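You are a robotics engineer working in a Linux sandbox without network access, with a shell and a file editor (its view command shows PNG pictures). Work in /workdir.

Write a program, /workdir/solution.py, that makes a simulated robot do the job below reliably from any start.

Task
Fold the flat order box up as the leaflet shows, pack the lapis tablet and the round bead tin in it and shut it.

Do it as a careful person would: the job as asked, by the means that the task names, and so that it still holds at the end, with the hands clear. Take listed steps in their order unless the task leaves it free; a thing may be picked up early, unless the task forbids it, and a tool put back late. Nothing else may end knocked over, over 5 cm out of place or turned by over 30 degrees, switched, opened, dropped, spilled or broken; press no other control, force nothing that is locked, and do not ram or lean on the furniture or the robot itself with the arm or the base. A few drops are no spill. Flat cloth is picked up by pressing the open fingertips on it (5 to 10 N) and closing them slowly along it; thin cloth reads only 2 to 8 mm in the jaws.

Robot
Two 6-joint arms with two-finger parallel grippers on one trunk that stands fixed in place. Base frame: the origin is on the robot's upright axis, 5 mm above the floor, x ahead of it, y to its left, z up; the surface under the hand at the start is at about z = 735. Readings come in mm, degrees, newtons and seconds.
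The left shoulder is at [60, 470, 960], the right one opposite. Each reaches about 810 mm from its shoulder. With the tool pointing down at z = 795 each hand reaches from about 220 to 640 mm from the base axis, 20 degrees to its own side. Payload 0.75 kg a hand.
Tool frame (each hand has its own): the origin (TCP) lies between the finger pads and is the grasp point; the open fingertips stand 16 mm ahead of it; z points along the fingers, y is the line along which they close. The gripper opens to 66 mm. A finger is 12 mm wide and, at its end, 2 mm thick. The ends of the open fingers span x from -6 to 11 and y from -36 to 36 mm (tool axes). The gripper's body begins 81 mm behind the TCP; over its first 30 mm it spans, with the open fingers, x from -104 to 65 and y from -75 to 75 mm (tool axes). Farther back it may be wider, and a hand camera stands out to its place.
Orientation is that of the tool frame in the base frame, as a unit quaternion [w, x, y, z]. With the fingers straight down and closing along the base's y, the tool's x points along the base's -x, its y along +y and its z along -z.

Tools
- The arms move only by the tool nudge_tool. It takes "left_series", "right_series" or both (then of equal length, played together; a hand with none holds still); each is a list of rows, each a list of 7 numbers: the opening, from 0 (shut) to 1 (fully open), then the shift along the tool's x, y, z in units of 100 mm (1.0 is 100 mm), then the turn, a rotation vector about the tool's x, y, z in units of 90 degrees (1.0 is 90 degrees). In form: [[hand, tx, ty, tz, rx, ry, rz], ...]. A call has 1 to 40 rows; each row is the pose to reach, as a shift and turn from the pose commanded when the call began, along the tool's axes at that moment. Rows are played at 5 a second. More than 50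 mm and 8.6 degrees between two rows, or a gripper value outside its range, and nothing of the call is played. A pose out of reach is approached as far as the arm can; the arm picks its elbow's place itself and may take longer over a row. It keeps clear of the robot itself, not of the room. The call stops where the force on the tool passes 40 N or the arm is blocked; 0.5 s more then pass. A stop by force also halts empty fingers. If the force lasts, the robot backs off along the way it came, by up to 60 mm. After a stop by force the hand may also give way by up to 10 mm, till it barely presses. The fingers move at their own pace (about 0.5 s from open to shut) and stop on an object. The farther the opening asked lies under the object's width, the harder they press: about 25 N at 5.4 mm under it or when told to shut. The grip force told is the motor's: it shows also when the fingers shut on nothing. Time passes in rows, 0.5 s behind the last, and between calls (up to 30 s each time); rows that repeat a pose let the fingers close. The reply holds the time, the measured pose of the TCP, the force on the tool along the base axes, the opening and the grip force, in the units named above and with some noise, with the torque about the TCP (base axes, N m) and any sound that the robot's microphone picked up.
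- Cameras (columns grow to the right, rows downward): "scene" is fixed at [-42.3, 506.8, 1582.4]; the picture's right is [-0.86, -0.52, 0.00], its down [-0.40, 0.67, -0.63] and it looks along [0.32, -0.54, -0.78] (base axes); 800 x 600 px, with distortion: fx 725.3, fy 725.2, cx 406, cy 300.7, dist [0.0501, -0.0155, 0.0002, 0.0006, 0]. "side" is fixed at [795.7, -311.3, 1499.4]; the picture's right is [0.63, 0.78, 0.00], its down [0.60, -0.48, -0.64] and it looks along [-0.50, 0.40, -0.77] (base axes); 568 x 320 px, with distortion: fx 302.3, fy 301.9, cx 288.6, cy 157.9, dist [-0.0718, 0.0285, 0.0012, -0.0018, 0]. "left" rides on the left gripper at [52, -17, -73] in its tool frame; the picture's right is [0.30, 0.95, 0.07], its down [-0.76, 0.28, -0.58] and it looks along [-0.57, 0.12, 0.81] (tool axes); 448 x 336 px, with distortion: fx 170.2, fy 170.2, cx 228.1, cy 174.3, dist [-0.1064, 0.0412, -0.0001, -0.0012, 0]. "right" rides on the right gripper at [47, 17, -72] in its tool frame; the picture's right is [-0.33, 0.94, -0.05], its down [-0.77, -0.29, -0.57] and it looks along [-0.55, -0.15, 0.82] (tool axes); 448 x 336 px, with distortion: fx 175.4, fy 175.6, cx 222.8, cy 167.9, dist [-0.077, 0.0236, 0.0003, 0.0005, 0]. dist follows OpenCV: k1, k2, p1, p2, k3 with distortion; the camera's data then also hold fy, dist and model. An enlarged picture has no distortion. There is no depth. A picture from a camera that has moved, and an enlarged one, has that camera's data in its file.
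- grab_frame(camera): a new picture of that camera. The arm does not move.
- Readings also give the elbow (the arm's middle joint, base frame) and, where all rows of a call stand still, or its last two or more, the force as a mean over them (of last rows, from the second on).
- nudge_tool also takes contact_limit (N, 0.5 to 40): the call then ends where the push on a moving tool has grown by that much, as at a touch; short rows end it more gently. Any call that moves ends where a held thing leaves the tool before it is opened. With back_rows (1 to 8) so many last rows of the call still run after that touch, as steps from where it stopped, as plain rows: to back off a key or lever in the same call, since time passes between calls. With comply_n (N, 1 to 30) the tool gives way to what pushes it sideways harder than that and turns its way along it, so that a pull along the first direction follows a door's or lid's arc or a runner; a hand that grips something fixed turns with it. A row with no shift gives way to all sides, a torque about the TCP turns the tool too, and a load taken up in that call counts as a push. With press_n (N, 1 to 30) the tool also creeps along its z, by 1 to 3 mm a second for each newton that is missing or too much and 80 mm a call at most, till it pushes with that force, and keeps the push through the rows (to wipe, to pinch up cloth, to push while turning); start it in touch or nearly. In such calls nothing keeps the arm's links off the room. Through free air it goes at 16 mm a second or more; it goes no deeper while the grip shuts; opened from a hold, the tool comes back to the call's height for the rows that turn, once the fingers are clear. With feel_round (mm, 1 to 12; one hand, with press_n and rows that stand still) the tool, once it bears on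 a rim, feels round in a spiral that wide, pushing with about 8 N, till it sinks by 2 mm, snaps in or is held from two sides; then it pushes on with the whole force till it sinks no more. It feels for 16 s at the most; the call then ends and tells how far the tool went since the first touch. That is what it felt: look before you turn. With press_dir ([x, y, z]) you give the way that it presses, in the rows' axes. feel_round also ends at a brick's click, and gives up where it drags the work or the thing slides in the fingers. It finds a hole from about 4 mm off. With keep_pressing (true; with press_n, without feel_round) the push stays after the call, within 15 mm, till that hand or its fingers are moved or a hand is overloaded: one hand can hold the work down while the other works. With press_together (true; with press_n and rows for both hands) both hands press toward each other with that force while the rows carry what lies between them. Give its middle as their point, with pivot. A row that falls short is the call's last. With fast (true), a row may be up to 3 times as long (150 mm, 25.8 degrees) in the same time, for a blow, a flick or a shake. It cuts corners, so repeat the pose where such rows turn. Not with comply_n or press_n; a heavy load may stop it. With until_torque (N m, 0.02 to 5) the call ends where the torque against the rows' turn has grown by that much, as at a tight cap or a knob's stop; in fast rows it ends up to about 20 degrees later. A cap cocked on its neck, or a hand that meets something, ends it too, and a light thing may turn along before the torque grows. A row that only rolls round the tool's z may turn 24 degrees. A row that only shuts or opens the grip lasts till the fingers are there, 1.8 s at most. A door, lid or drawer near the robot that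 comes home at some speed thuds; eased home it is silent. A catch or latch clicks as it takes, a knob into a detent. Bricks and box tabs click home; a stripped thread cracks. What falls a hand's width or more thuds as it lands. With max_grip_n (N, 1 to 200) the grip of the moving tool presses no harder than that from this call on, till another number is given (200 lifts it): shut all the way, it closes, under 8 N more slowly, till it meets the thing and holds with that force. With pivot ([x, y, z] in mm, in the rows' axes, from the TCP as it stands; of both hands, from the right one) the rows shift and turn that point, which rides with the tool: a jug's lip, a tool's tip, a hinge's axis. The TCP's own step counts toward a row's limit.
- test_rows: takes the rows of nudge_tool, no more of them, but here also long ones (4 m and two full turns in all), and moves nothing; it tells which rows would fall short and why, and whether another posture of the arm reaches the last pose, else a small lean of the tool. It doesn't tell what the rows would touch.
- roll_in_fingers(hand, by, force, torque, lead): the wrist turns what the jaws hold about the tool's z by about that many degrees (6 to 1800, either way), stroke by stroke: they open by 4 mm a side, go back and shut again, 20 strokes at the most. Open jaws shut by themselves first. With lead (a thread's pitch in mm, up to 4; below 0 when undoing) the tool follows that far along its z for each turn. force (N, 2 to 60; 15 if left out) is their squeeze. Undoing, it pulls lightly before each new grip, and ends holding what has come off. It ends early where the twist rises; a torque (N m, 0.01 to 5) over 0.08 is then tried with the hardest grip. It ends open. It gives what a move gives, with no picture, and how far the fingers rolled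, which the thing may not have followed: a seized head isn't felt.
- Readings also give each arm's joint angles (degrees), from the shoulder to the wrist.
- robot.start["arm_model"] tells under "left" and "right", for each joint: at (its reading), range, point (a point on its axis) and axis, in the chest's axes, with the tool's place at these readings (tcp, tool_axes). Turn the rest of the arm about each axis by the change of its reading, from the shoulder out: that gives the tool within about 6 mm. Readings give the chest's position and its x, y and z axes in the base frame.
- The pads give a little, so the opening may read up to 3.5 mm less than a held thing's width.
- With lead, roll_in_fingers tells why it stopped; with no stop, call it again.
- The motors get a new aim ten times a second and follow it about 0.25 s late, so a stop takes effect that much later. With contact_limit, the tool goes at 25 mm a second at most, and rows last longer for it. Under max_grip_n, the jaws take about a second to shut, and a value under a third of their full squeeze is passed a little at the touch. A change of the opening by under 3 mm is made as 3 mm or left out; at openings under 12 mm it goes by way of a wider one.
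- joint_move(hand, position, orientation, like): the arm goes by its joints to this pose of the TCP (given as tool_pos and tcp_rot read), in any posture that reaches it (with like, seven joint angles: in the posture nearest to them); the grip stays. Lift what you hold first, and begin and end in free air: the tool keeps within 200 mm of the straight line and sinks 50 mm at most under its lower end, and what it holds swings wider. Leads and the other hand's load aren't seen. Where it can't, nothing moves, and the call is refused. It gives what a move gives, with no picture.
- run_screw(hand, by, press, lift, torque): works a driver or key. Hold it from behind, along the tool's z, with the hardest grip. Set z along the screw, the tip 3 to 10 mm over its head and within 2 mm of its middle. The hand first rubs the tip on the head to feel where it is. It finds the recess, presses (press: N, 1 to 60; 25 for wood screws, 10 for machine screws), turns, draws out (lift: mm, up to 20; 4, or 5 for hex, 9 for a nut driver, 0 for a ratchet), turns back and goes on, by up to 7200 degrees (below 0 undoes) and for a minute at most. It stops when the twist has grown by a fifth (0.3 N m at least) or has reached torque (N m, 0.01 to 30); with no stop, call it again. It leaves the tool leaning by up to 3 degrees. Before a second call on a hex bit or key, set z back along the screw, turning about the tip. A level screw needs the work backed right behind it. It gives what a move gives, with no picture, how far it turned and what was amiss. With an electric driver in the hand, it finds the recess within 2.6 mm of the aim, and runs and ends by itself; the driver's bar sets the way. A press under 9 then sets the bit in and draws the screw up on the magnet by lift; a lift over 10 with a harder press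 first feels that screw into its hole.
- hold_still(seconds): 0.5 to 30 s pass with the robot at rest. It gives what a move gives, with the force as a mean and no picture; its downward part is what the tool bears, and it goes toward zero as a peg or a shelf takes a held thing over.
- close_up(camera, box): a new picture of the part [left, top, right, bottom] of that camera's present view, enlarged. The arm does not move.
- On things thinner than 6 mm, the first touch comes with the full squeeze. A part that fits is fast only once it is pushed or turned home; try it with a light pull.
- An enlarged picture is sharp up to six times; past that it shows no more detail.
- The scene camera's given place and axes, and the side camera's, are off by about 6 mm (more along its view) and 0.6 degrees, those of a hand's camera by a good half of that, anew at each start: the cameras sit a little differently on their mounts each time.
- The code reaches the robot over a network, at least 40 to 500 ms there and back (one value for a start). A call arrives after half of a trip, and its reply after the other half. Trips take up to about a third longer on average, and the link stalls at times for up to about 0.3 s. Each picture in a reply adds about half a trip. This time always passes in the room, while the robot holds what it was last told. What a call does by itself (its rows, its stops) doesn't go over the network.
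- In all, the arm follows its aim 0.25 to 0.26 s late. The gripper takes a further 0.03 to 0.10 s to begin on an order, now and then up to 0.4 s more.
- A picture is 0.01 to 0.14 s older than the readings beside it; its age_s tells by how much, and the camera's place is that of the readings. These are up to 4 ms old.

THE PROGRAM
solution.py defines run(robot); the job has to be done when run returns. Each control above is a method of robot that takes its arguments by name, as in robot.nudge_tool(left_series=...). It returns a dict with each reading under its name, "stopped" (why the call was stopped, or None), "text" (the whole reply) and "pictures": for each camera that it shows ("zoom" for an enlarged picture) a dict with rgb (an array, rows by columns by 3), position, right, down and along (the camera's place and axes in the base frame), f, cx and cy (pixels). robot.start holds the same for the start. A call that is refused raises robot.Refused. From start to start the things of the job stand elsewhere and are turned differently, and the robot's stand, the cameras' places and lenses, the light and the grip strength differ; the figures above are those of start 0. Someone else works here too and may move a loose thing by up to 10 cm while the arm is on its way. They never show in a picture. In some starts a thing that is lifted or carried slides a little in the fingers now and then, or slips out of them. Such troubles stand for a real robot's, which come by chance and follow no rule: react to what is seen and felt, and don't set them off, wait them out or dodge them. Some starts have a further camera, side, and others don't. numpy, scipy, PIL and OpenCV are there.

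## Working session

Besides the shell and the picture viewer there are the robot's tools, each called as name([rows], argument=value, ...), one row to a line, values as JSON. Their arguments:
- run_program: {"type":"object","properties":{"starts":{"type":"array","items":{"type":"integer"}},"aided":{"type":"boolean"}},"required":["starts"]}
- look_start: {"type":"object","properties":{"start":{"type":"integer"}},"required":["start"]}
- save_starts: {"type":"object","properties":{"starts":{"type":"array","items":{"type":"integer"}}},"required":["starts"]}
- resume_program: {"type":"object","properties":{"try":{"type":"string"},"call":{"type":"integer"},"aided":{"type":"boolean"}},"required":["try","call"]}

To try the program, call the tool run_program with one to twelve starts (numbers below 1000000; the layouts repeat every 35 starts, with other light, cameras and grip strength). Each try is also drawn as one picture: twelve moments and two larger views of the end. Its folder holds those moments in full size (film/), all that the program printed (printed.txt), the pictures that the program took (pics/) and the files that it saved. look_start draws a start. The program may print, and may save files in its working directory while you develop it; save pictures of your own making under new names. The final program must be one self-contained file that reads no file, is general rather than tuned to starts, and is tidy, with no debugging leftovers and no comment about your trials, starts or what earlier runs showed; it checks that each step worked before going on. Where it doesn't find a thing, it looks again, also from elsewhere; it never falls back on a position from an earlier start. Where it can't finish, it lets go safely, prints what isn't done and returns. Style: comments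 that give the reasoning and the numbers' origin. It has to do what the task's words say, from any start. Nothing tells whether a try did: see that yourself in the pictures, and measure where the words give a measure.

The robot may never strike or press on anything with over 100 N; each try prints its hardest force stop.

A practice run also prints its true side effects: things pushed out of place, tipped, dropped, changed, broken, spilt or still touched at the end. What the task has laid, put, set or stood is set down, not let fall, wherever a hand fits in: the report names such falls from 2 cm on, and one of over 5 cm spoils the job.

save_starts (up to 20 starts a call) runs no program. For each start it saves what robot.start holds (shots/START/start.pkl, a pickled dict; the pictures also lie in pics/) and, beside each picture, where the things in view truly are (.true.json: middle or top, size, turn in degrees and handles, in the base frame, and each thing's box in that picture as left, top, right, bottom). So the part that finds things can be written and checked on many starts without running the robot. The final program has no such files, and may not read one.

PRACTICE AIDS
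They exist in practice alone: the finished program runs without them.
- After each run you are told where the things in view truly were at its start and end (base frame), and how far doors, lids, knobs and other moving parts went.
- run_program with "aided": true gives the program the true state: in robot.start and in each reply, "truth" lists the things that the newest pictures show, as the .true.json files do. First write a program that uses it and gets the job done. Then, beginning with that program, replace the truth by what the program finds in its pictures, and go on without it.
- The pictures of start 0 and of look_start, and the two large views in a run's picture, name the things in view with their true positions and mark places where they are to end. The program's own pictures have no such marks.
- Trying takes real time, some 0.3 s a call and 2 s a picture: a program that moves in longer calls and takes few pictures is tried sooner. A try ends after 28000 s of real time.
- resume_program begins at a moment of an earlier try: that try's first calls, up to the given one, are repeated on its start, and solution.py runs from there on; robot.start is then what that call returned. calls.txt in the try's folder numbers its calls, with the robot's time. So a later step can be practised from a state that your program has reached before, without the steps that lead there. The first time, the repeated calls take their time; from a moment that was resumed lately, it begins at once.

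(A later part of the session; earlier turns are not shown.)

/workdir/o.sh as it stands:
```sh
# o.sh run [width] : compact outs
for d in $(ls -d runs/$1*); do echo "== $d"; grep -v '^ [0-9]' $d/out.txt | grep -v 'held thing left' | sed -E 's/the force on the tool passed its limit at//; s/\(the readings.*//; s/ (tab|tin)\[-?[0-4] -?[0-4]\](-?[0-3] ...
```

run_program(starts=[35,78,37,9,12,84,15,52], aided=true)

```text
start 35: the program ran to its end; ended at 1150 s after 724 calls; force stops 0; side effects: none; picture: runs/072_start35/film.png
truly, at the start (base frame, mm): flat order box middle [316.0, 20.0, 737.0], turned 159.0 degrees; lapis tablet middle [358.0, 354.0, 744.0], turned 100.0 degrees; flat order box inside top [316.0, 18.0, 738.0], turned 159.0 degrees; round bead tin middle [243.0, 249.0, 745.0], turned 59.0 degrees; flat order box left side middle [415.0, -19.0, 737.0], turned to -0.0 degrees (shut 90.0, open 0.0); flat order box back wall middle [280.0, -74.0, 737.0], turned to -0.0 degrees (shut 90.0, open 0.0); flat order box left back ear middle [378.0, -112.0, 737.0], turned to 0.0 degrees (shut 90.0, open 0.0); flat order box front wall middle [353.0, 114.0, 737.0], turned to -0.0 degrees (shut 90.0, open 0.0); flat order box left front ear middle [452.0, 77.0, 737.0], turned to -0.0 degrees (shut 90.0, open 0.0); flat order box right side middle [218.0, 58.0, 737.0], turned to 0.0 degrees (shut 90.0, open 0.0); flat order box wall top middle [363.0, 139.0, 737.0], turned to -0.0 degrees (shut 90.0, open 0.0); flat order box right back ear middle [182.0, -35.0, 737.0], turned to 0.0 degrees (shut 90.0, open 0.0); flat order box lid middle [245.0, -163.0, 737.0], turned to 0.0 degrees (shut 90.0, open 0.0); flat order box left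 lid wing middle [333.0, -201.0, 737.0], turned to 0.0 degrees (shut 90.0, open 0.0); order box leaflet middle [616.0, -81.0, 868.0], turned -80.0 degrees; flat order box inner wall middle [373.0, 164.0, 737.0], turned to 0.0 degrees (shut 90.0, open 0.0)
truly, at the end (base frame, mm): flat order box middle [356.0, 101.0, 737.0], turned -168.0 degrees; lapis tablet middle [330.0, 90.0, 747.0], turned -78.0 degrees; flat order box inside top [357.0, 100.0, 738.0], turned -168.0 degrees; round bead tin middle [393.0, 103.0, 748.0], turned -109.0 degrees; flat order box wall top middle [341.0, 173.0, 784.0], turned to 92.3 degrees (shut 90.0, open 0.0); flat order box front wall middle [341.0, 177.0, 761.0], turned to 89.4 degrees (shut 90.0, open 0.0); flat order box inner wall middle [342.0, 170.0, 761.0], turned to 86.9 degrees (shut 90.0, open 0.0); flat order box left front ear middle [393.0, 184.0, 761.0], turned to 89.6 degrees (shut 90.0, open 0.0); flat order box lid flap middle [343.0, 166.0, 758.0], turned to 88.3 degrees (shut 90.0, open 0.0); flat order box right front ear middle [290.0, 162.0, 761.0], turned to 89.6 degrees (shut 90.0, open 0.0); flat order box lid middle [357.0, 97.0, 781.0], turned to 92.0 degrees (shut 90.0, open 0.0); flat order box left lid wing middle [433.0, 115.0, 763.0], turned to 87.8 degrees (shut 90.0, open 0.0); flat order box left side middle [436.0, 118.0, 761.0], turned to 89.7 degrees (shut 90.0, open 0.0); flat order box right lid wing middle [281.0, 83.0, 763.0], turned to 87.8 degrees (shut 90.0, open 0.0); flat order box right side middle [276.0, 85.0, 761.0], turned to 89.6 degrees (shut 90.0, open 0.0); flat order box left back ear middle [424.0, 43.0, 761.0], turned to 94.3 degrees (shut 90.0, open 0.0)
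truly, parts that move: flat order box left side turns from 90 (shut) to 0 (open) degrees: -0 at the start, -0 to 143.7 on the way, 89.7 at the end; flat order box back wall turns from 90 (shut) to 0 (open) degrees: -0 at the start, -1.2 to 90.7 on the way, 90.7 at the end; flat order box left back ear turns from 90 (shut) to 0 (open) degrees: 0 at the start, -21 to 172 on the way, 94.3 at the end; flat order box front wall turns from 90 (shut) to 0 (open) degrees: -0 at the start, -0 to 90.6 on the way, 89.4 at the end; flat order box left front ear turns from 90 (shut) to 0 (open) degrees: -0 at the start, -21 to 164.3 on the way, 89.6 at the end; flat order box right side turns from 90 (shut) to 0 (open) degrees: 0 at the start, 0 to 139.9 on the way, 89.6 at the end; flat order box wall top turns from 90 (shut) to 0 (open) degrees: -0 at the start, -0 to 97.3 on the way, 92.3 at the end; flat order box right back ear turns from 90 (shut) to 0 (open) degrees: 0 at the start, -11.3 to 168.2 on the way, 93.3 at the end

start 78: the program ran to its end; ended at 1240 s after 865 calls; force stops 0; side effects: none; picture: runs/072_start78/film.png
truly, at the start (base frame, mm): flat order box middle [305.0, -256.0, 740.0], turned 176.0 degrees; lapis tablet middle [366.0, 41.0, 747.0], turned -147.0 degrees; flat order box inside top [305.0, -258.0, 742.0], turned 176.0 degrees; round bead tin middle [520.0, 28.0, 748.0], turned 175.0 degrees; order box leaflet middle [531.0, -321.0, 872.0], turned -97.0 degrees; flat order box left back ear middle [403.0, -363.0, 740.0], turned to 0.0 degrees (shut 90.0, open 0.0); flat order box back wall middle [298.0, -357.0, 740.0], turned to -0.0 degrees (shut 90.0, open 0.0); flat order box left lid wing middle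 [387.0, -462.0, 740.0], turned to 0.0 degrees (shut 90.0, open 0.0); flat order box left side middle [410.0, -263.0, 740.0], turned to -0.0 degrees (shut 90.0, open 0.0); flat order box lid middle [292.0, -452.0, 740.0], turned to 0.0 degrees (shut 90.0, open 0.0); flat order box right back ear middle [193.0, -349.0, 740.0], turned to 0.0 degrees (shut 90.0, open 0.0); flat order box right lid wing middle [196.0, -449.0, 740.0], turned to 0.0 degrees (shut 90.0, open 0.0); flat order box right side middle [199.0, -249.0, 740.0], turned to -0.0 degrees (shut 90.0, open 0.0); flat order box lid flap middle [285.0, -543.0, 740.0], turned to 0.0 degrees (shut 90.0, open 0.0); flat order box left front ear middle [417.0, -161.0, 740.0], turned to -0.0 degrees (shut 90.0, open 0.0); flat order box front wall middle [312.0, -156.0, 740.0], turned to -0.0 degrees (shut 90.0, open 0.0)
truly, at the end (base frame, mm): flat order box middle [334.0, 92.0, 740.0], turned 170.0 degrees; lapis tablet middle [305.0, 93.0, 750.0], turned -101.0 degrees; flat order box inside top [334.0, 90.0, 742.0], turned 170.0 degrees; round bead tin middle [366.0, 80.0, 751.0], turned 15.0 degrees; flat order box wall top middle [347.0, 164.0, 788.0], turned to 92.9 degrees (shut 90.0, open 0.0); flat order box right front ear middle [296.0, 173.0, 765.0], turned to 89.6 degrees (shut 90.0, open 0.0); flat order box front wall middle [348.0, 167.0, 765.0], turned to 89.4 degrees (shut 90.0, open 0.0); order box leaflet middle [533.0, -322.0, 872.0], turned -98.0 degrees; flat order box inner wall middle [346.0, 160.0, 764.0], turned to 86.2 degrees (shut 90.0, open 0.0); flat order box lid flap middle [346.0, 157.0, 762.0], turned to 88.1 degrees (shut 90.0, open 0.0); flat order box left front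 ear middle [399.0, 154.0, 765.0], turned to 89.6 degrees (shut 90.0, open 0.0); flat order box lid middle [333.0, 87.0, 785.0], turned to 92.2 degrees (shut 90.0, open 0.0); flat order box right side middle [254.0, 106.0, 765.0], turned to 89.6 degrees (shut 90.0, open 0.0); flat order box right lid wing middle [257.0, 103.0, 767.0], turned to 87.8 degrees (shut 90.0, open 0.0); flat order box left lid wing middle [410.0, 75.0, 767.0], turned to 87.8 degrees (shut 90.0, open 0.0); flat order box left side middle [414.0, 77.0, 765.0], turned to 89.6 degrees (shut 90.0, open 0.0)
truly, parts that move: flat order box left back ear turns from 90 (shut) to 0 (open) degrees: 0 at the start, -13.3 to 172 on the way, 92.2 at the end; flat order box back wall turns from 90 (shut) to 0 (open) degrees: -0 at the start, -1.1 to 90.6 on the way, 90.6 at the end; flat order box left lid wing turns from 90 (shut) to 0 (open) degrees: 0 at the start, 0 to 112.1 on the way, 87.8 at the end; flat order box left side turns from 90 (shut) to 0 (open) degrees: -0 at the start, -0 to 140.9 on the way, 89.6 at the end; flat order box lid turns from 90 (shut) to 0 (open) degrees: 0 at the start, -3.3 to 92.2 on the way, 92.2 at the end; flat order box right back ear turns from 90 (shut) to 0 (open) degrees: 0 at the start, -16 to 172 on the way, 92.8 at the end; flat order box right lid wing turns from 90 (shut) to 0 (open) degrees: 0 at the start, 0 to 98.3 on the way, 87.8 at the end; flat order box right side turns from 90 (shut) to 0 (open) degrees: -0 at the start, -0 to 141.8 on the way, 89.6 at the end

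start 37: the program ran to its end; ended at 958 s after 680 calls; force stops 0; side effects: none; picture: runs/072_start37/film.png
truly, at the start (base frame, mm): flat order box middle [454.0, 14.0, 742.0], turned -178.0 degrees; lapis tablet middle [308.0, 241.0, 749.0], turned -86.0 degrees; flat order box inside top [454.0, 12.0, 743.0], turned -178.0 degrees; round bead tin middle [436.0, 270.0, 749.0], turned -162.0 degrees; flat order box inner wall middle [449.0, 169.0, 742.0], turned to 0.0 degrees (shut 90.0, open 0.0); flat order box wall top middle [450.0, 142.0, 742.0], turned to -0.0 degrees (shut 90.0, open 0.0); flat order box front wall middle [451.0, 115.0, 742.0], turned to -0.0 degrees (shut 90.0, open 0.0); flat order box right front ear middle [345.0, 113.0, 742.0], turned to -0.0 degrees (shut 90.0, open 0.0); flat order box left front ear middle [556.0, 119.0, 742.0], turned to -0.0 degrees (shut 90.0, open 0.0); stock carton middle [766.0, -643.0, 795.0], turned -92.0 degrees; flat order box lid flap middle [463.0, -273.0, 742.0], turned to 0.0 degrees (shut 90.0, open 0.0)
truly, at the end (base frame, mm): flat order box middle [365.0, 86.0, 742.0], turned -169.0 degrees; lapis tablet middle [338.0, 77.0, 752.0], turned 104.0 degrees; flat order box inside top [365.0, 85.0, 743.0], turned -169.0 degrees; round bead tin middle [402.0, 89.0, 752.0], turned -151.0 degrees; flat order box wall top middle [351.0, 159.0, 790.0], turned to 93.3 degrees (shut 90.0, open 0.0); flat order box front wall middle [350.0, 162.0, 766.0], turned to 89.4 degrees (shut 90.0, open 0.0); flat order box inner wall middle [351.0, 155.0, 766.0], turned to 85.8 degrees (shut 90.0, open 0.0); flat order box left front ear middle [402.0, 168.0, 766.0], turned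 to 89.6 degrees (shut 90.0, open 0.0); flat order box right front ear middle [299.0, 149.0, 766.0], turned to 89.6 degrees (shut 90.0, open 0.0); flat order box lid flap middle [352.0, 152.0, 764.0], turned to 88.2 degrees (shut 90.0, open 0.0); flat order box lid middle [366.0, 82.0, 787.0], turned to 92.0 degrees (shut 90.0, open 0.0); flat order box left lid wing middle [441.0, 99.0, 768.0], turned to 87.8 degrees (shut 90.0, open 0.0); flat order box left side middle [445.0, 102.0, 766.0], turned to 89.7 degrees (shut 90.0, open 0.0); flat order box right lid wing middle [289.0, 69.0, 768.0], turned to 87.8 degrees (shut 90.0, open 0.0); flat order box right side middle [285.0, 71.0, 766.0], turned to 89.8 degrees (shut 90.0, open 0.0); flat order box left back ear middle [432.0, 27.0, 766.0], turned to 94.6 degrees (shut 90.0, open 0.0)
truly, parts that move: flat order box inner wall turns from 90 (shut) to 0 (open) degrees: 0 at the start, 0 to 111.2 on the way, 85.8 at the end; flat order box wall top turns from 90 (shut) to 0 (open) degrees: -0 at the start, -0 to 97.5 on the way, 93.3 at the end; flat order box front wall turns from 90 (shut) to 0 (open) degrees: -0 at the start, -0 to 90.6 on the way, 89.4 at the end; flat order box right front ear turns from 90 (shut) to 0 (open) degrees: -0 at the start, -9.8 to 165.1 on the way, 89.6 at the end; flat order box left front ear turns from 90 (shut) to 0 (open) degrees: -0 at the start, -1.3 to 165 on the way, 89.6 at the end; flat order box lid flap turns from 90 (shut) to 0 (open) degrees: 0 at the start, 0 to 150.9 on the way, 88.2 at the end; flat order box right side turns from 90 (shut) to 0 (open) degrees: -0 at the start, -0 to 139.2 on the way, 89.8 at the end; flat order box left side turns from 90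 (shut) to 0 (open) degrees: -0 at the start, -0 to 134.9 on the way, 89.7 at the end

start 9: the program ran to its end; ended at 1175 s after 729 calls; force stops 0; side effects: none; picture: runs/072_start9/film.png
truly, at the start (base frame, mm): flat order box middle [417.0, 31.0, 750.0], turned -165.0 degrees; lapis tablet middle [358.0, 269.0, 757.0], turned 155.0 degrees; flat order box inside top [418.0, 30.0, 752.0], turned -165.0 degrees; round bead tin middle [311.0, 345.0, 757.0], turned 99.0 degrees; flat order box right side middle [315.0, 4.0, 750.0], turned to -0.0 degrees (shut 90.0, open 0.0); flat order box right back ear middle [341.0, -93.0, 750.0], turned to 0.0 degrees (shut 90.0, open 0.0); flat order box back wall middle [443.0, -66.0, 750.0], turned to -0.0 degrees (shut 90.0, open 0.0); flat order box right front ear middle [289.0, 103.0, 750.0], turned to -0.0 degrees (shut 90.0, open 0.0); flat order box front wall middle [391.0, 129.0, 750.0], turned to -0.0 degrees (shut 90.0, open 0.0); flat order box right lid wing middle [377.0, -186.0, 750.0], turned to 0.0 degrees (shut 90.0, open 0.0); flat order box wall top middle [384.0, 155.0, 750.0], turned to -0.0 degrees (shut 90.0, open 0.0); flat order box lid middle [468.0, -158.0, 750.0], turned to 0.0 degrees (shut 90.0, open 0.0); flat order box left side middle [519.0, 59.0, 750.0], turned to -0.0 degrees (shut 90.0, open 0.0); flat order box left back ear middle [545.0, -38.0, 750.0], turned to 0.0 degrees (shut 90.0, open 0.0); flat order box inner wall middle [377.0, 181.0, 750.0], turned to 0.0 degrees (shut 90.0, open 0.0); flat order box left front ear middle [492.0, 158.0, 750.0], turned to -0.0 degrees (shut 90.0, open 0.0)
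truly, at the end (base frame, mm): flat order box middle [366.0, 78.0, 750.0], turned -168.0 degrees; lapis tablet middle [339.0, 71.0, 760.0], turned -78.0 degrees; flat order box inside top [366.0, 77.0, 752.0], turned -168.0 degrees; round bead tin middle [401.0, 81.0, 760.0], turned 111.0 degrees; flat order box wall top middle [350.0, 150.0, 798.0], turned to 92.3 degrees (shut 90.0, open 0.0); flat order box front wall middle [350.0, 153.0, 774.0], turned to 89.4 degrees (shut 90.0, open 0.0); flat order box inner wall middle [351.0, 146.0, 774.0], turned to 86.9 degrees (shut 90.0, open 0.0); flat order box left front ear middle [402.0, 161.0, 774.0], turned to 89.6 degrees (shut 90.0, open 0.0); flat order box right front ear middle [299.0, 139.0, 774.0], turned to 89.6 degrees (shut 90.0, open 0.0); flat order box lid flap middle [352.0, 143.0, 772.0], turned to 88.3 degrees (shut 90.0, open 0.0); flat order box lid middle [367.0, 74.0, 795.0], turned to 92.0 degrees (shut 90.0, open 0.0); flat order box left lid wing middle [442.0, 92.0, 776.0], turned to 87.8 degrees (shut 90.0, open 0.0); flat order box left side middle [446.0, 95.0, 774.0], turned to 89.7 degrees (shut 90.0, open 0.0); flat order box right lid wing middle [290.0, 60.0, 776.0], turned to 87.8 degrees (shut 90.0, open 0.0); flat order box right side middle [286.0, 61.0, 774.0], turned to 89.8 degrees (shut 90.0, open 0.0); flat order box right back ear middle [326.0, -1.0, 774.0], turned to 98.2 degrees (shut 90.0, open 0.0)
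truly, parts that move: flat order box right side turns from 90 (shut) to 0 (open) degrees: -0 at the start, -0 to 138.4 on the way, 89.8 at the end; flat order box right back ear turns from 90 (shut) to 0 (open) degrees: 0 at the start, -8.1 to 172 on the way, 98.2 at the end; flat order box back wall turns from 90 (shut) to 0 (open) degrees: -0 at the start, -1.1 to 90.8 on the way, 90.7 at the end; flat order box right front ear turns from 90 (shut) to 0 (open) degrees: -0 at the start, -8.2 to 164.2 on the way, 89.6 at the end; flat order box front wall turns from 90 (shut) to 0 (open) degrees: -0 at the start, -0 to 90.6 on the way, 89.4 at the end; flat order box right lid wing turns from 90 (shut) to 0 (open) degrees: 0 at the start, 0 to 104 on the way, 87.8 at the end; flat order box wall top turns from 90 (shut) to 0 (open) degrees: -0 at the start, -0 to 97.4 on the way, 92.3 at the end; flat order box lid turns from 90 (shut) to 0 (open) degrees: 0 at the start, -3.2 to 92 on the way, 92 at the end

start 12: the program ran to its end; ended at 981 s after 678 calls; force stops 1, the hardest at 40 N; side effects: none; picture: runs/072_start12/film.png
truly, at the start (base frame, mm): flat order box middle [334.0, -12.0, 748.0], turned 150.0 degrees; lapis tablet middle [346.0, 226.0, 755.0], turned 130.0 degrees; flat order box inside top [333.0, -14.0, 749.0], turned 150.0 degrees; round bead tin middle [454.0, 250.0, 755.0], turned 27.0 degrees; flat order box right front ear middle [292.0, 129.0, 748.0], turned to -0.0 degrees (shut 90.0, open 0.0); flat order box inner wall middle [410.0, 123.0, 748.0], turned to 0.0 degrees (shut 90.0, open 0.0); flat order box wall top middle [397.0, 99.0, 748.0], turned to -0.0 degrees (shut 90.0, open 0.0);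 flat order box front wall middle [383.0, 75.0, 748.0], turned to -0.0 degrees (shut 90.0, open 0.0); flat order box right side middle [242.0, 40.0, 748.0], turned to 0.0 degrees (shut 90.0, open 0.0); flat order box back wall middle [284.0, -100.0, 748.0], turned to -0.0 degrees (shut 90.0, open 0.0); flat order box left front ear middle [476.0, 25.0, 748.0], turned to -0.0 degrees (shut 90.0, open 0.0); flat order box right back ear middle [192.0, -48.0, 748.0], turned to 0.0 degrees (shut 90.0, open 0.0); flat order box left back ear middle [376.0, -152.0, 748.0], turned to 0.0 degrees (shut 90.0, open 0.0); flat order box lid middle [237.0, -183.0, 748.0], turned to 0.0 degrees (shut 90.0, open 0.0); flat order box left side middle [426.0, -65.0, 748.0], turned to -0.0 degrees (shut 90.0, open 0.0); flat order box right lid wing middle [152.0, -139.0, 748.0], turned to 0.0 degrees (shut 90.0, open 0.0)
truly, at the end (base frame, mm): flat order box middle [373.0, 80.0, 748.0], turned -171.0 degrees; lapis tablet middle [345.0, 71.0, 758.0], turned -82.0 degrees; flat order box inside top [374.0, 78.0, 749.0], turned -171.0 degrees; round bead tin middle [405.0, 79.0, 758.0], turned 36.0 degrees; flat order box wall top middle [362.0, 152.0, 796.0], turned to 93.1 degrees (shut 90.0, open 0.0); flat order box front wall middle [361.0, 156.0, 772.0], turned to 89.4 degrees (shut 90.0, open 0.0); flat order box inner wall middle [363.0, 148.0, 772.0], turned to 86.1 degrees (shut 90.0, open 0.0); flat order box right front ear middle [310.0, 144.0, 772.0], turned to 89.6 degrees (shut 90.0, open 0.0); flat order box lid flap middle [363.0, 145.0, 770.0], turned to 88.3 degrees (shut 90.0, open 0.0); flat order box left front ear middle [414.0, 160.0, 772.0], turned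 to 89.6 degrees (shut 90.0, open 0.0); flat order box lid middle [374.0, 75.0, 792.0], turned to 92.1 degrees (shut 90.0, open 0.0); flat order box right side middle [293.0, 67.0, 772.0], turned to 89.6 degrees (shut 90.0, open 0.0); flat order box right lid wing middle [297.0, 65.0, 774.0], turned to 87.8 degrees (shut 90.0, open 0.0); flat order box left lid wing middle [450.0, 89.0, 774.0], turned to 87.8 degrees (shut 90.0, open 0.0); flat order box left side middle [454.0, 92.0, 772.0], turned to 89.7 degrees (shut 90.0, open 0.0); flat order box right back ear middle [330.0, 0.0, 772.0], turned to 92.6 degrees (shut 90.0, open 0.0)
truly, parts that move: flat order box right front ear turns from 90 (shut) to 0 (open) degrees: -0 at the start, -16.3 to 165.4 on the way, 89.6 at the end; flat order box inner wall turns from 90 (shut) to 0 (open) degrees: 0 at the start, 0 to 109.3 on the way, 86.1 at the end; flat order box wall top turns from 90 (shut) to 0 (open) degrees: -0 at the start, -0 to 97.3 on the way, 93.1 at the end; flat order box front wall turns from 90 (shut) to 0 (open) degrees: -0 at the start, -0 to 90.5 on the way, 89.4 at the end; flat order box right side turns from 90 (shut) to 0 (open) degrees: 0 at the start, 0 to 141.9 on the way, 89.6 at the end; flat order box back wall turns from 90 (shut) to 0 (open) degrees: -0 at the start, -1.1 to 90.7 on the way, 90.6 at the end; flat order box left front ear turns from 90 (shut) to 0 (open) degrees: -0 at the start, -20.5 to 165 on the way, 89.6 at the end; flat order box right back ear turns from 90 (shut) to 0 (open) degrees: 0 at the start, -16.3 to 172 on the way, 92.6 at the end

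start 84: the program ran to its end; ended at 147 s after 110 calls; force stops 0; side effects: none; picture: runs/072_start84/film.png
truly, at the start (base frame, mm): flat order box middle [473.0, -55.0, 750.0], turned -159.0 degrees; lapis tablet middle [364.0, 221.0, 756.0], turned 82.0 degrees; flat order box inside top [473.0, -56.0, 751.0], turned -159.0 degrees; round bead tin middle [405.0, 351.0, 758.0], turned 166.0 degrees; flat order box right side middle [374.0, -93.0, 750.0], turned to -0.0 degrees (shut 90.0, open 0.0); flat order box right front ear middle [337.0, 3.0, 750.0], turned to -0.0 degrees (shut 90.0, open 0.0); flat order box right back ear middle [410.0, -186.0, 750.0], turned to 0.0 degrees (shut 90.0, open 0.0); flat order box front wall middle [436.0, 39.0, 750.0], turned to -0.0 degrees (shut 90.0, open 0.0); flat order box back wall middle [509.0, -149.0, 750.0], turned to -0.0 degrees (shut 90.0, open 0.0); flat order box wall top middle [426.0, 65.0, 750.0], turned to -0.0 degrees (shut 90.0, open 0.0); flat order box inner wall middle [417.0, 90.0, 750.0], turned to 0.0 degrees (shut 90.0, open 0.0); flat order box right lid wing middle [455.0, -275.0, 750.0], turned to 0.0 degrees (shut 90.0, open 0.0); flat order box lid middle [543.0, -238.0, 750.0], turned to 0.0 degrees (shut 90.0, open 0.0); flat order box left side middle [571.0, -17.0, 750.0], turned to -0.0 degrees (shut 90.0, open 0.0); flat order box left front ear middle [534.0, 79.0, 750.0], turned to -0.0 degrees (shut 90.0, open 0.0); flat order box left back ear middle [607.0, -110.0, 750.0], turned to 0.0 degrees (shut 90.0, open 0.0)
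truly, at the end (base frame, mm): flat order box middle [473.0, -55.0, 750.0], turned -159.0 degrees; lapis tablet middle [364.0, 221.0, 756.0], turned 82.0 degrees; flat order box inside top [473.0, -56.0, 751.0], turned -159.0 degrees; round bead tin middle [405.0, 351.0, 758.0], turned 166.0 degrees; flat order box right lid wing middle [455.0, -275.0, 750.0], turned to 0.0 degrees (shut 90.0, open 0.0); flat order box right back ear middle [410.0, -186.0, 750.0], turned to 0.0 degrees (shut 90.0, open 0.0); flat order box lid middle [543.0, -238.0, 750.0], turned to 0.0 degrees (shut 90.0, open 0.0); flat order box lid flap middle [576.0, -323.0, 750.0], turned to 0.0 degrees (shut 90.0, open 0.0); flat order box right side middle [374.0, -93.0, 750.0], turned to -0.0 degrees (shut 90.0, open 0.0); flat order box back wall middle [509.0, -149.0, 750.0], turned to -0.0 degrees (shut 90.0, open 0.0); flat order box inner wall middle [417.0, 90.0, 750.0], turned to 0.0 degrees (shut 90.0, open 0.0); flat order box wall top middle [426.0, 65.0, 750.0], turned to -0.0 degrees (shut 90.0, open 0.0); flat order box front wall middle [436.0, 39.0, 750.0], turned to -0.0 degrees (shut 90.0, open 0.0); flat order box right front ear middle [337.0, 3.0, 750.0], turned to -0.0 degrees (shut 90.0, open 0.0); flat order box left lid wing middle [633.0, -206.0, 750.0], turned to 0.0 degrees (shut 90.0, open 0.0); flat order box left front ear middle [534.0, 79.0, 750.0], turned to -0.0 degrees (shut 90.0, open 0.0)
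truly, parts that move: flat order box right side turns from 90 (shut) to 0 (open) degrees: -0 at the start, -0 to -0 on the way, -0 at the end; flat order box right front ear turns from 90 (shut) to 0 (open) degrees: -0 at the start, -0 to -0 on the way, -0 at the end; flat order box right back ear turns from 90 (shut) to 0 (open) degrees: 0 at the start, 0 to 0 on the way, 0 at the end; flat order box front wall turns from 90 (shut) to 0 (open) degrees: -0 at the start, -0 to -0 on the way, -0 at the end; flat order box back wall turns from 90 (shut) to 0 (open) degrees: -0 at the start, -0 to -0 on the way, -0 at the end; flat order box wall top turns from 90 (shut) to 0 (open) degrees: -0 at the start, -0 to -0 on the way, -0 at the end; flat order box inner wall turns from 90 (shut) to 0 (open) degrees: 0 at the start, 0 to 0 on the way, 0 at the end; flat order box right lid wing turns from 90 (shut) to 0 (open) degrees: 0 at the start, 0 to 0 on the way, 0 at the end

start 15: the program ran to its end; ended at 868 s after 684 calls; force stops 0; side effects: none; picture: runs/072_start15/film.png
truly, at the start (base frame, mm): flat order box middle [426.0, -216.0, 747.0], turned -164.0 degrees; lapis tablet middle [541.0, 58.0, 753.0], turned -51.0 degrees; flat order box inside top [426.0, -218.0, 748.0], turned -164.0 degrees; round bead tin middle [304.0, 21.0, 755.0], turned 86.0 degrees; flat order box inner wall middle [383.0, -67.0, 747.0], turned to 0.0 degrees (shut 90.0, open 0.0); flat order box wall top middle [391.0, -93.0, 747.0], turned to -0.0 degrees (shut 90.0, open 0.0); flat order box front wall middle [398.0, -119.0, 747.0], turned to -0.0 degrees (shut 90.0, open 0.0); flat order box right front ear middle [296.0, -147.0, 747.0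], turned to -0.0 degrees (shut 90.0, open 0.0); flat order box left front ear middle [499.0, -89.0, 747.0], turned to -0.0 degrees (shut 90.0, open 0.0); flat order box right back ear middle [352.0, -342.0, 747.0], turned to 0.0 degrees (shut 90.0, open 0.0); flat order box right side middle [324.0, -245.0, 747.0], turned to -0.0 degrees (shut 90.0, open 0.0); flat order box back wall middle [453.0, -313.0, 747.0], turned to -0.0 degrees (shut 90.0, open 0.0); flat order box right lid wing middle [389.0, -434.0, 747.0], turned to 0.0 degrees (shut 90.0, open 0.0); flat order box lid middle [480.0, -405.0, 747.0], turned to 0.0 degrees (shut 90.0, open 0.0); flat order box left back ear middle [555.0, -284.0, 747.0], turned to 0.0 degrees (shut 90.0, open 0.0); flat order box left side middle [527.0, -187.0, 747.0], turned to -0.0 degrees (shut 90.0, open 0.0)
truly, at the end (base frame, mm): flat order box middle [366.0, 82.0, 747.0], turned -170.0 degrees; lapis tablet middle [339.0, 73.0, 756.0], turned -79.0 degrees; flat order box inside top [367.0, 81.0, 748.0], turned -170.0 degrees; round bead tin middle [402.0, 84.0, 758.0], turned 96.0 degrees; flat order box wall top middle [353.0, 155.0, 795.0], turned to 94.3 degrees (shut 90.0, open 0.0); flat order box front wall middle [353.0, 158.0, 771.0], turned to 89.4 degrees (shut 90.0, open 0.0); flat order box right front ear middle [302.0, 146.0, 771.0], turned to 89.6 degrees (shut 90.0, open 0.0); flat order box inner wall middle [354.0, 151.0, 771.0], turned to 84.8 degrees (shut 90.0, open 0.0); flat order box lid flap middle [355.0, 148.0, 769.0], turned to 88.3 degrees (shut 90.0, open 0.0); flat order box left front ear middle [405.0, 164.0, 771.0], turned to 89.6 degrees (shut 90.0, open 0.0); flat order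 box lid middle [367.0, 78.0, 792.0], turned to 92.0 degrees (shut 90.0, open 0.0); flat order box right side middle [286.0, 68.0, 771.0], turned to 89.8 degrees (shut 90.0, open 0.0); flat order box right lid wing middle [290.0, 67.0, 773.0], turned to 87.8 degrees (shut 90.0, open 0.0); flat order box left lid wing middle [443.0, 94.0, 773.0], turned to 87.8 degrees (shut 90.0, open 0.0); flat order box left side middle [447.0, 97.0, 771.0], turned to 89.7 degrees (shut 90.0, open 0.0); flat order box right back ear middle [325.0, 4.0, 771.0], turned to 97.5 degrees (shut 90.0, open 0.0)
truly, parts that move: flat order box inner wall turns from 90 (shut) to 0 (open) degrees: 0 at the start, 0 to 107.9 on the way, 84.8 at the end; flat order box wall top turns from 90 (shut) to 0 (open) degrees: -0 at the start, -0 to 97.3 on the way, 94.3 at the end; flat order box front wall turns from 90 (shut) to 0 (open) degrees: -0 at the start, -0 to 90.5 on the way, 89.4 at the end; flat order box right front ear turns from 90 (shut) to 0 (open) degrees: -0 at the start, -1.4 to 166.7 on the way, 89.6 at the end; flat order box left front ear turns from 90 (shut) to 0 (open) degrees: -0 at the start, -1.3 to 168 on the way, 89.6 at the end; flat order box right back ear turns from 90 (shut) to 0 (open) degrees: 0 at the start, -1.3 to 172 on the way, 97.5 at the end; flat order box right side turns from 90 (shut) to 0 (open) degrees: -0 at the start, -0 to 134.9 on the way, 89.8 at the end; flat order box back wall turns from 90 (shut) to 0 (open) degrees: -0 at the start, -1.1 to 90.7 on the way, 90.6 at the end

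start 52: the program ran to its end; ended at 954 s after 684 calls; force stops 0; side effects: none; picture: runs/072_start52/film.png
truly, at the start (base frame, mm): flat order box middle [386.0, -225.0, 747.0], turned -151.0 degrees; lapis tablet middle [599.0, 22.0, 753.0], turned -34.0 degrees; flat order box inside top [387.0, -226.0, 748.0], turned -151.0 degrees; round bead tin middle [411.0, 29.0, 754.0], turned -127.0 degrees; flat order box right back ear middle [342.0, -363.0, 747.0], turned to 0.0 degrees (shut 90.0, open 0.0); flat order box right side middle [293.0, -276.0, 747.0], turned to -0.0 degrees (shut 90.0, open 0.0); flat order box back wall middle [434.0, -313.0, 747.0], turned to -0.0 degrees (shut 90.0, open 0.0); flat order box right lid wing middle [398.0, -445.0, 747.0], turned to 0.0 degrees (shut 90.0, open 0.0); flat order box lid middle [480.0, -397.0, 747.0], turned to 0.0 degrees (shut 90.0, open 0.0); flat order box right front ear middle [244.0, -186.0, 747.0], turned to -0.0 degrees (shut 90.0, open 0.0); flat order box front wall middle [338.0, -136.0, 747.0], turned to -0.0 degrees (shut 90.0, open 0.0); flat order box left back ear middle [527.0, -262.0, 747.0], turned to 0.0 degrees (shut 90.0, open 0.0); flat order box left side middle [479.0, -174.0, 747.0], turned to -0.0 degrees (shut 90.0, open 0.0); flat order box wall top middle [325.0, -112.0, 747.0], turned to -0.0 degrees (shut 90.0, open 0.0); flat order box left lid wing middle [565.0, -354.0, 747.0], turned to 0.0 degrees (shut 90.0, open 0.0); flat order box inner wall middle [312.0, -89.0, 747.0], turned to 0.0 degrees (shut 90.0, open 0.0)
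truly, at the end (base frame, mm): flat order box middle [353.0, 104.0, 747.0], turned -169.0 degrees; lapis tablet middle [322.0, 92.0, 756.0], turned -79.0 degrees; flat order box inside top [353.0, 103.0, 748.0], turned -169.0 degrees; round bead tin middle [386.0, 101.0, 757.0], turned -177.0 degrees; flat order box wall top middle [339.0, 177.0, 795.0], turned to 92.7 degrees (shut 90.0, open 0.0); flat order box front wall middle [338.0, 180.0, 771.0], turned to 89.4 degrees (shut 90.0, open 0.0); flat order box inner wall middle [340.0, 173.0, 771.0], turned to 86.5 degrees (shut 90.0, open 0.0); flat order box lid flap middle [340.0, 170.0, 772.0], turned to 88.8 degrees (shut 90.0, open 0.0); flat order box right front ear middle [287.0, 167.0, 771.0], turned to 89.6 degrees (shut 90.0, open 0.0); flat order box lid middle [353.0, 100.0, 793.0], turned to 91.4 degrees (shut 90.0, open 0.0); flat order box left lid wing middle [429.0, 116.0, 775.0], turned to 87.7 degrees (shut 90.0, open 0.0); flat order box left side middle [433.0, 119.0, 771.0], turned to 89.5 degrees (shut 90.0, open 0.0); flat order box right lid wing middle [277.0, 88.0, 775.0], turned to 87.7 degrees (shut 90.0, open 0.0); flat order box right side middle [272.0, 89.0, 771.0], turned to 89.5 degrees (shut 90.0, open 0.0); flat order box left back ear middle [419.0, 44.0, 771.0], turned to 93.3 degrees (shut 90.0, open 0.0); flat order box back wall middle [367.0, 29.0, 771.0], turned to 90.0 degrees (shut 90.0, open 0.0)
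truly, parts that move: flat order box right back ear turns from 90 (shut) to 0 (open) degrees: 0 at the start, -13.1 to 172 on the way, 93.7 at the end; flat order box right side turns from 90 (shut) to 0 (open) degrees: -0 at the start, -0 to 140.8 on the way, 89.5 at the end; flat order box back wall turns from 90 (shut) to 0 (open) degrees: -0 at the start, -1.2 to 90.6 on the way, 90 at the end; flat order box right lid wing turns from 90 (shut) to 0 (open) degrees: 0 at the start, 0 to 101.4 on the way, 87.7 at the end; flat order box lid turns from 90 (shut) to 0 (open) degrees: 0 at the start, -3.3 to 91.4 on the way, 91.4 at the end; flat order box right front ear turns from 90 (shut) to 0 (open) degrees: -0 at the start, -13.1 to 164.7 on the way, 89.6 at the end; flat order box front wall turns from 90 (shut) to 0 (open) degrees: -0 at the start, -0 to 90.5 on the way, 89.4 at the end; flat order box left back ear turns from 90 (shut) to 0 (open) degrees: 0 at the start, -1.5 to 166.6 on the way, 93.3 at the end
```

```bash
cd /workdir && bash o.sh 072 130
```

```text
== runs/072_start12
42 survey: |84 -: |112 Ls: Ls85 Lf-8 Lb-8 m86/85 |162 Rs: Rs84 Rf-4 Rb-4 to[414 11]-1 m82/84 e3|198 Rb: Rb93 m93/93 |231 Lb: Lb96 m98/96 |263 Rf: Rf86 m81/86 |298 Lf: Lf86 m82/86 | # 350 heard: click, click| # 353 right hand out of reach, approached as far as the arm can: row 5 (row 5: the arm would meet the other arm; short by 6.0 mm |front wall: a hand was stopped| # 354 left hand out of reach, approached as far as the arm can: row 1 (row 1: the arm would meet the other arm; short by 12.0 mm |front wall: the left hand has no way through| # 356 stopped in row 5 (left hand):  40 N |front wall: the left hand met something on its way|364 F: Rs90 Ls90 Rf90 Lf90 F89 T93 I86 e3|398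 Bk: Bk9 Lid-3 m32/30,0/0 e3|445 Lw: Lid0 Lw52 to[404 111]-1 m57/52 |474 Rw FAILED: Bk12 m0/0 e4|486 Rw FAILED: m-3/0 |516 Rw: Rw47 m48/47 e4|550 Fl: Fl87 m93/87 e3|615 packing: Bk15 to[369 82]16 tin[3 5] tin[3 5] |676 Lid: Bk91 Lid92 Rw88 Lw88 m88/87,88/87 |end 980 s cpu 43|
== runs/072_start15
40 survey: |82 -: |150 Ls: Ls80 to[380 -138]12 True1f0f1201123231001216501111 m80/80 |186 Rs: Rs80 m78/80 |218 Rb: Rb98 m100/98 |255 Lb: Lb93 m96/93 |290 Rf: Rf86 m84/86 |340 Lf: Lf86 to[410 10]-0 m86/86 | # 391 heard: click, click|401 F: Rs90 Ls90 Rf90 Lf90 F89 T94 I85 |436 Bk: Bk8 Lid-3 m32/30,0/0 |485 Lw: Lid0 Lw54 to[406 112]-0 m54/54 e3|521 Rw: Rw46 m46/46 e3|554 Fl: Bk12 Fl87 m88/87 e4|625 packing: to[376 80]16 e3|682 Lid: Bk91 Lid92 Rw88 Lw88 m88/88,88/88 |end 868 s cpu 48|
== runs/072_start35
42 survey: |71 Ls: Ls85 Lf-7 Lb-7 m87/85 |124 Rs FAILED: to[385 34]-0 m-3/0 |137 Rs FAILED: m-3/0 |163 Rs: Rs83 m82/83 |194 Rb: Rb94 m94/94 |240 Lb: Lb95 to[382 31]-0 m94/95 |273 Rf: Rf88 m88/88 |322 Lf: Lf88 to[368 9]10 m90/88 | # 384 heard: click, click|396 F: Rs90 Ls90 F89 T92 I87 to[352 10]0 |432 Bk: Bk9 Lid-3 m26/30,0/0 |464 Lw: Lid0 Lw52 m56/52 |514 Rw FAILED: Rw5 to[392 112]-0 m6/5 |527 Rw FAILED: Bk13 m4/5 |558 Rw: Rw48 m48/48 |590 Fl: Fl88 m90/88 e5|662 packing: to[360 101]16 |722 Lid: Bk91 Lid92 Rw88 Lw88 m88/87,88/87 e3|end 1150 s cpu 50|
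== runs/072_start37
41 survey: |95 -: |163 Ls: Ls80 to[393 -45]3 m82/80 |198 Rs: Rs82 m81/82 |235 Rb: Rb97 m99/97 |272 Lb: Lb95 m96/95 |301 Rf: Rf88 m88/88 |330 Lf: Lf87 m88/87 | # 393 heard: click, click| # 396 right hand out of reach, approached as far as the arm can: row 5 (row 5: the arm would meet the other arm; short by 4.0 mm |front wall: a hand was stopped| # 397 left hand out of reach, approached as far as the arm can: row 1 (row 1: the arm would meet the other arm; short by 13.0 mm |front wall: the left hand has no way through|407 F: Rs90 Ls90 Lf90 F89 T93 I86 to[413 10]0 |440 Bk: Bk9 Lid-3 m32/30,0/0 |489 Lw: Lid0 Lw51 to[405 111]-0 m56/51 |518 Rw: Rw46 m48/46 e3|553 Fl: Bk13 Fl88 m90/88 e4|619 packing: to[373 83]16-4 |678 Lid: Bk91 Lid92 Rw88 Lw88 m88/87,88/87 |end 958 s cpu 49|
== runs/072_start52
40 survey: |63 -: |125 Ls: Ls80 to[317 -168]26 False0f0f1111121113 m84/80 e4|177 Rs: Rs83 to[417 7]1 m82/83 |211 Rb: Rb94 m93/94 |245 Lb: Lb94 m93/94 |278 Rf: Rf85 m81/85 |312 Lf: Lf88 m90/88 | # 369 heard: click, click|379 F: Rs90 Ls90 Rf90 F89 T93 I86 |411 Bk: Bk9 Lid-3 m32/30,0/0 |463 Lw: Lid0 Lw51 to[409 110]-0 m52/51 e4|499 Rw: Bk12 Rw48 m46/48 e4|535 Fl: Fl84 m92/84 e4|619 packing: Bk14 to[373 83]16 rake |682 Lid: Bk90 Lid91 Rw88 Lw88 Fl89 m88/87,88/87 e3|end 954 s cpu 46|
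== runs/072_start78
47 survey: |91 -: |205 Ls: Ls83 to[303 -135]-4 to[306 -16]-7 to[306 7]-8 to[304 13]-8 m86/83 e3|290 Rs: Rs84 Rf-4 Rb-4 to[372 8]-24 to[391 8]-28 to[396 9]-29 m84/84 |322 Rb: Rb94 m96/94 |370 Lb: Lb93 to[353 9]-20 m96/93 |405 Rf: Rf86 m87/86 |435 Lf: Ls92 Lf86 m87/86 e3| # 500 heard: click, click|510 F: Rs90 Rf90 Lf90 F89 T93 I86 to[339 49]-10 |543 Bk: Bk10 Lid-3 m26/30,0/0 |592 Lw: Lid0 Lw56 to[374 132]-20 m57/56 e3|640 Rw FAILED: to[421 170]-11 m0/2 e4|653 Rw FAILED: Bk13 m3/2 |680 Rw: Rw46 m46/46 e5|732 Fl: Fl84 to[421 174]-10 m87/84 e5|803 packing: to[343 83]-4 |863 Lid: Bk91 Lid92 Rw88 Lw88 Fl88 m88/87,88/87 |end 1240 s cpu 63|
== runs/072_start84
110 TROUBLE the flat box is not to be found: tab[16 308]-82 False0f0f False0f0f0f0f False0f0f0f0f0f0f |end 147 s cpu 21|
== runs/072_start9
40 survey: |61 -: |143 Ls: Ls80 to[353 -28]17 to[334 -24]17 m84/80 e4|191 Rs: Rs82 to[420 11]-1 m81/82 |224 Rb: Rb99 m100/99 |261 Lb: Lb95 m96/95 |296 Rf: Rf88 m88/88 |325 Lf: Lf88 m88/88 | # 374 heard: click, click|386 F: Rs90 Ls90 F89 T92 I87 |419 Bk FAILED: Bk10 Lid-3 m2/30,35/0 |427 Bk FAILED: |457 Bk: m32/31,0/0 |498 Lw: Lid0 Lw50 to[410 113]-0 m51/50 e3|531 Rw FAILED: Rw4 m0/4 e4|544 Rw FAILED: Bk13 m0/4 |571 Rw: Rw50 m48/50 e4|605 Fl: Fl85 m88/85 e4|674 packing: to[377 83]15 e3|727 Lid: Bk91 Lid92 Rw88 Lw88 Fl88 m88/87,88/87 |end 1174 s cpu 52|
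```

```bash
cd /workdir && ls && wc -l src/* && ls runs/072_start84 runs/072_start84/pics | head -80
```

```text
an.py
an2.py
c1.py
cal1.py
cal2.py
cal7.py
cal_start7.py
chk.sh
col.py
col2.py
col3.py
d.py
d_all.py
dry.py
e1.py
e2.py
e3.py
e4.py
e5.py
e6.py
e7.py
e8.py
e9.py
ed.py
fake.py
fl.py
gap.py
geo.py
joints.pkl
k.py
kin0.py
kin1.py
last.sh
lg.py
lib0.py
log.pkl
mk.sh
mkcal.py
mont.py
o.sh
old
out.txt
p1.py
p2.py
pics
pin.py
pl.py
rec.pkl
rec.py
rect.py
runs
sag.py
sag2.py
sh.py
shots
solution.py
src
st_back_wall_299.b64
st_back_wall_302.b64
st_back_wall_308.b64
st_back_wall_337.b64
st_back_wall_355.b64
st_back_wall_384.b64
st_far_back_ear_172.b64
st_far_back_ear_174.b64
st_far_back_ear_176.b64
st_far_back_ear_183.b64
st_far_back_ear_210.b64
st_far_back_ear_212.b64
st_far_front_ear_226.b64
st_far_front_ear_228.b64
st_far_front_ear_230.b64
st_far_front_ear_254.b64
st_far_front_ear_264.b64
st_far_front_ear_283.b64
st_far_side_76.b64
st_far_side_78.b64
st_far_side_84.b64
st_far_side_93.b64
st_far_wing_329.b64
st_far_wing_332.b64
st_far_wing_338.b64
st_far_wing_367.b64
st_far_wing_385.b64
st_far_wing_404.b64
st_far_wing_411.b64
st_flap_396.b64
st_flap_403.b64
st_flap_411.b64
st_flap_436.b64
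st_flap_454.b64
st_flap_475.b64
st_flap_478.b64
st_front_wall_253.b64
st_front_wall_255.b64
st_front_wall_257.b64
st_front_wall_281.b64
st_front_wall_291.b64
st_front_wall_310.b64
st_lid_484.b64
st_lid_491.b64
st_lid_494.b64
st_lid_511.b64
st_lid_529.b64
st_lid_549.b64
st_lid_563.b64
st_near_back_ear_145.b64
st_near_back_ear_147.b64
st_near_back_ear_149.b64
st_near_back_ear_152.b64
st_near_back_ear_183.b64
st_near_back_ear_185.b64
st_near_front_ear_199.b64
st_near_front_ear_201.b64
st_near_front_ear_203.b64
st_near_front_ear_214.b64
st_near_front_ear_237.b64
st_near_front_ear_243.b64
st_near_side_104.b64
st_near_side_106.b64
st_near_side_124.b64
st_near_side_140.b64
st_near_side_155.b64
st_near_wing_356.b64
st_near_wing_365.b64
st_near_wing_372.b64
st_near_wing_407.b64
st_near_wing_425.b64
st_near_wing_433.b64
st_near_wing_438.b64
st_packing_423.b64
st_packing_430.b64
st_packing_442.b64
st_packing_463.b64
st_packing_481.b64
st_packing_502.b64
st_tablet_505.b64
st_tin_528.b64
start0
stiff.py
t1.py
t10.py
t11.py
t2.py
t3.py
t4.py
t5.py
t6.py
t7.py
t8.py
t9.py
tf1.py
tf2.py
tf3.py
tmp
top.py
top2.py
top3.py
tr.py
tv1.py
w1.py
w2.py
w3.py
w4.py
w5.py
why.py
why2.py
wp.py
x1.py
   144 src/10_geometry.py
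    35 src/15_hand.py
   248 src/20_arm.py
   128 src/30_box.py
   348 src/35_vision.py
   114 src/37_eyes.py
   116 src/40_room.py
   371 src/50_bench.py
   435 src/60_work.py
   142 src/70_job.py
    41 src/dev.py
    97 src/dev2.py
    25 src/devhand.py
  2244 total
runs/072_start84:
calls.txt
film
film.png
log.pkl
out.txt
pics
printed.txt
rec.pkl
solution.py

runs/072_start84/pics:
000_left.json
000_left.png
000_right.json
000_right.png
000_scene.json
000_scene.png
000_side.json
000_side.png
005_right.json
005_right.png
007_right.json
007_right.png
010_right.json
010_right.png
012_left.json
012_left.png
015_left.json
015_left.png
017_left.json
017_left.png
018_scene.json
018_scene.png
019_side.json
019_side.png
020_zoom.json
020_zoom.png
021_zoom.json
021_zoom.png
024_left.json
024_left.png
026_left.json
026_left.png
028_left.json
028_left.png
031_left.json
031_left.png
033_left.json
033_left.png
037_right.json
037_right.png
039_right.json
039_right.png
042_right.json
042_right.png
044_right.json
044_right.png
048_left.json
048_left.png
050_left.json
050_left.png
053_left.json
053_left.png
055_right.json
055_right.png
057_right.json
057_right.png
060_right.json
060_right.png
061_scene.json
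061_scene.png
062_side.json
062_side.png
063_zoom.json
063_zoom.png
064_zoom.json
064_zoom.png
067_left.json
067_left.png
```

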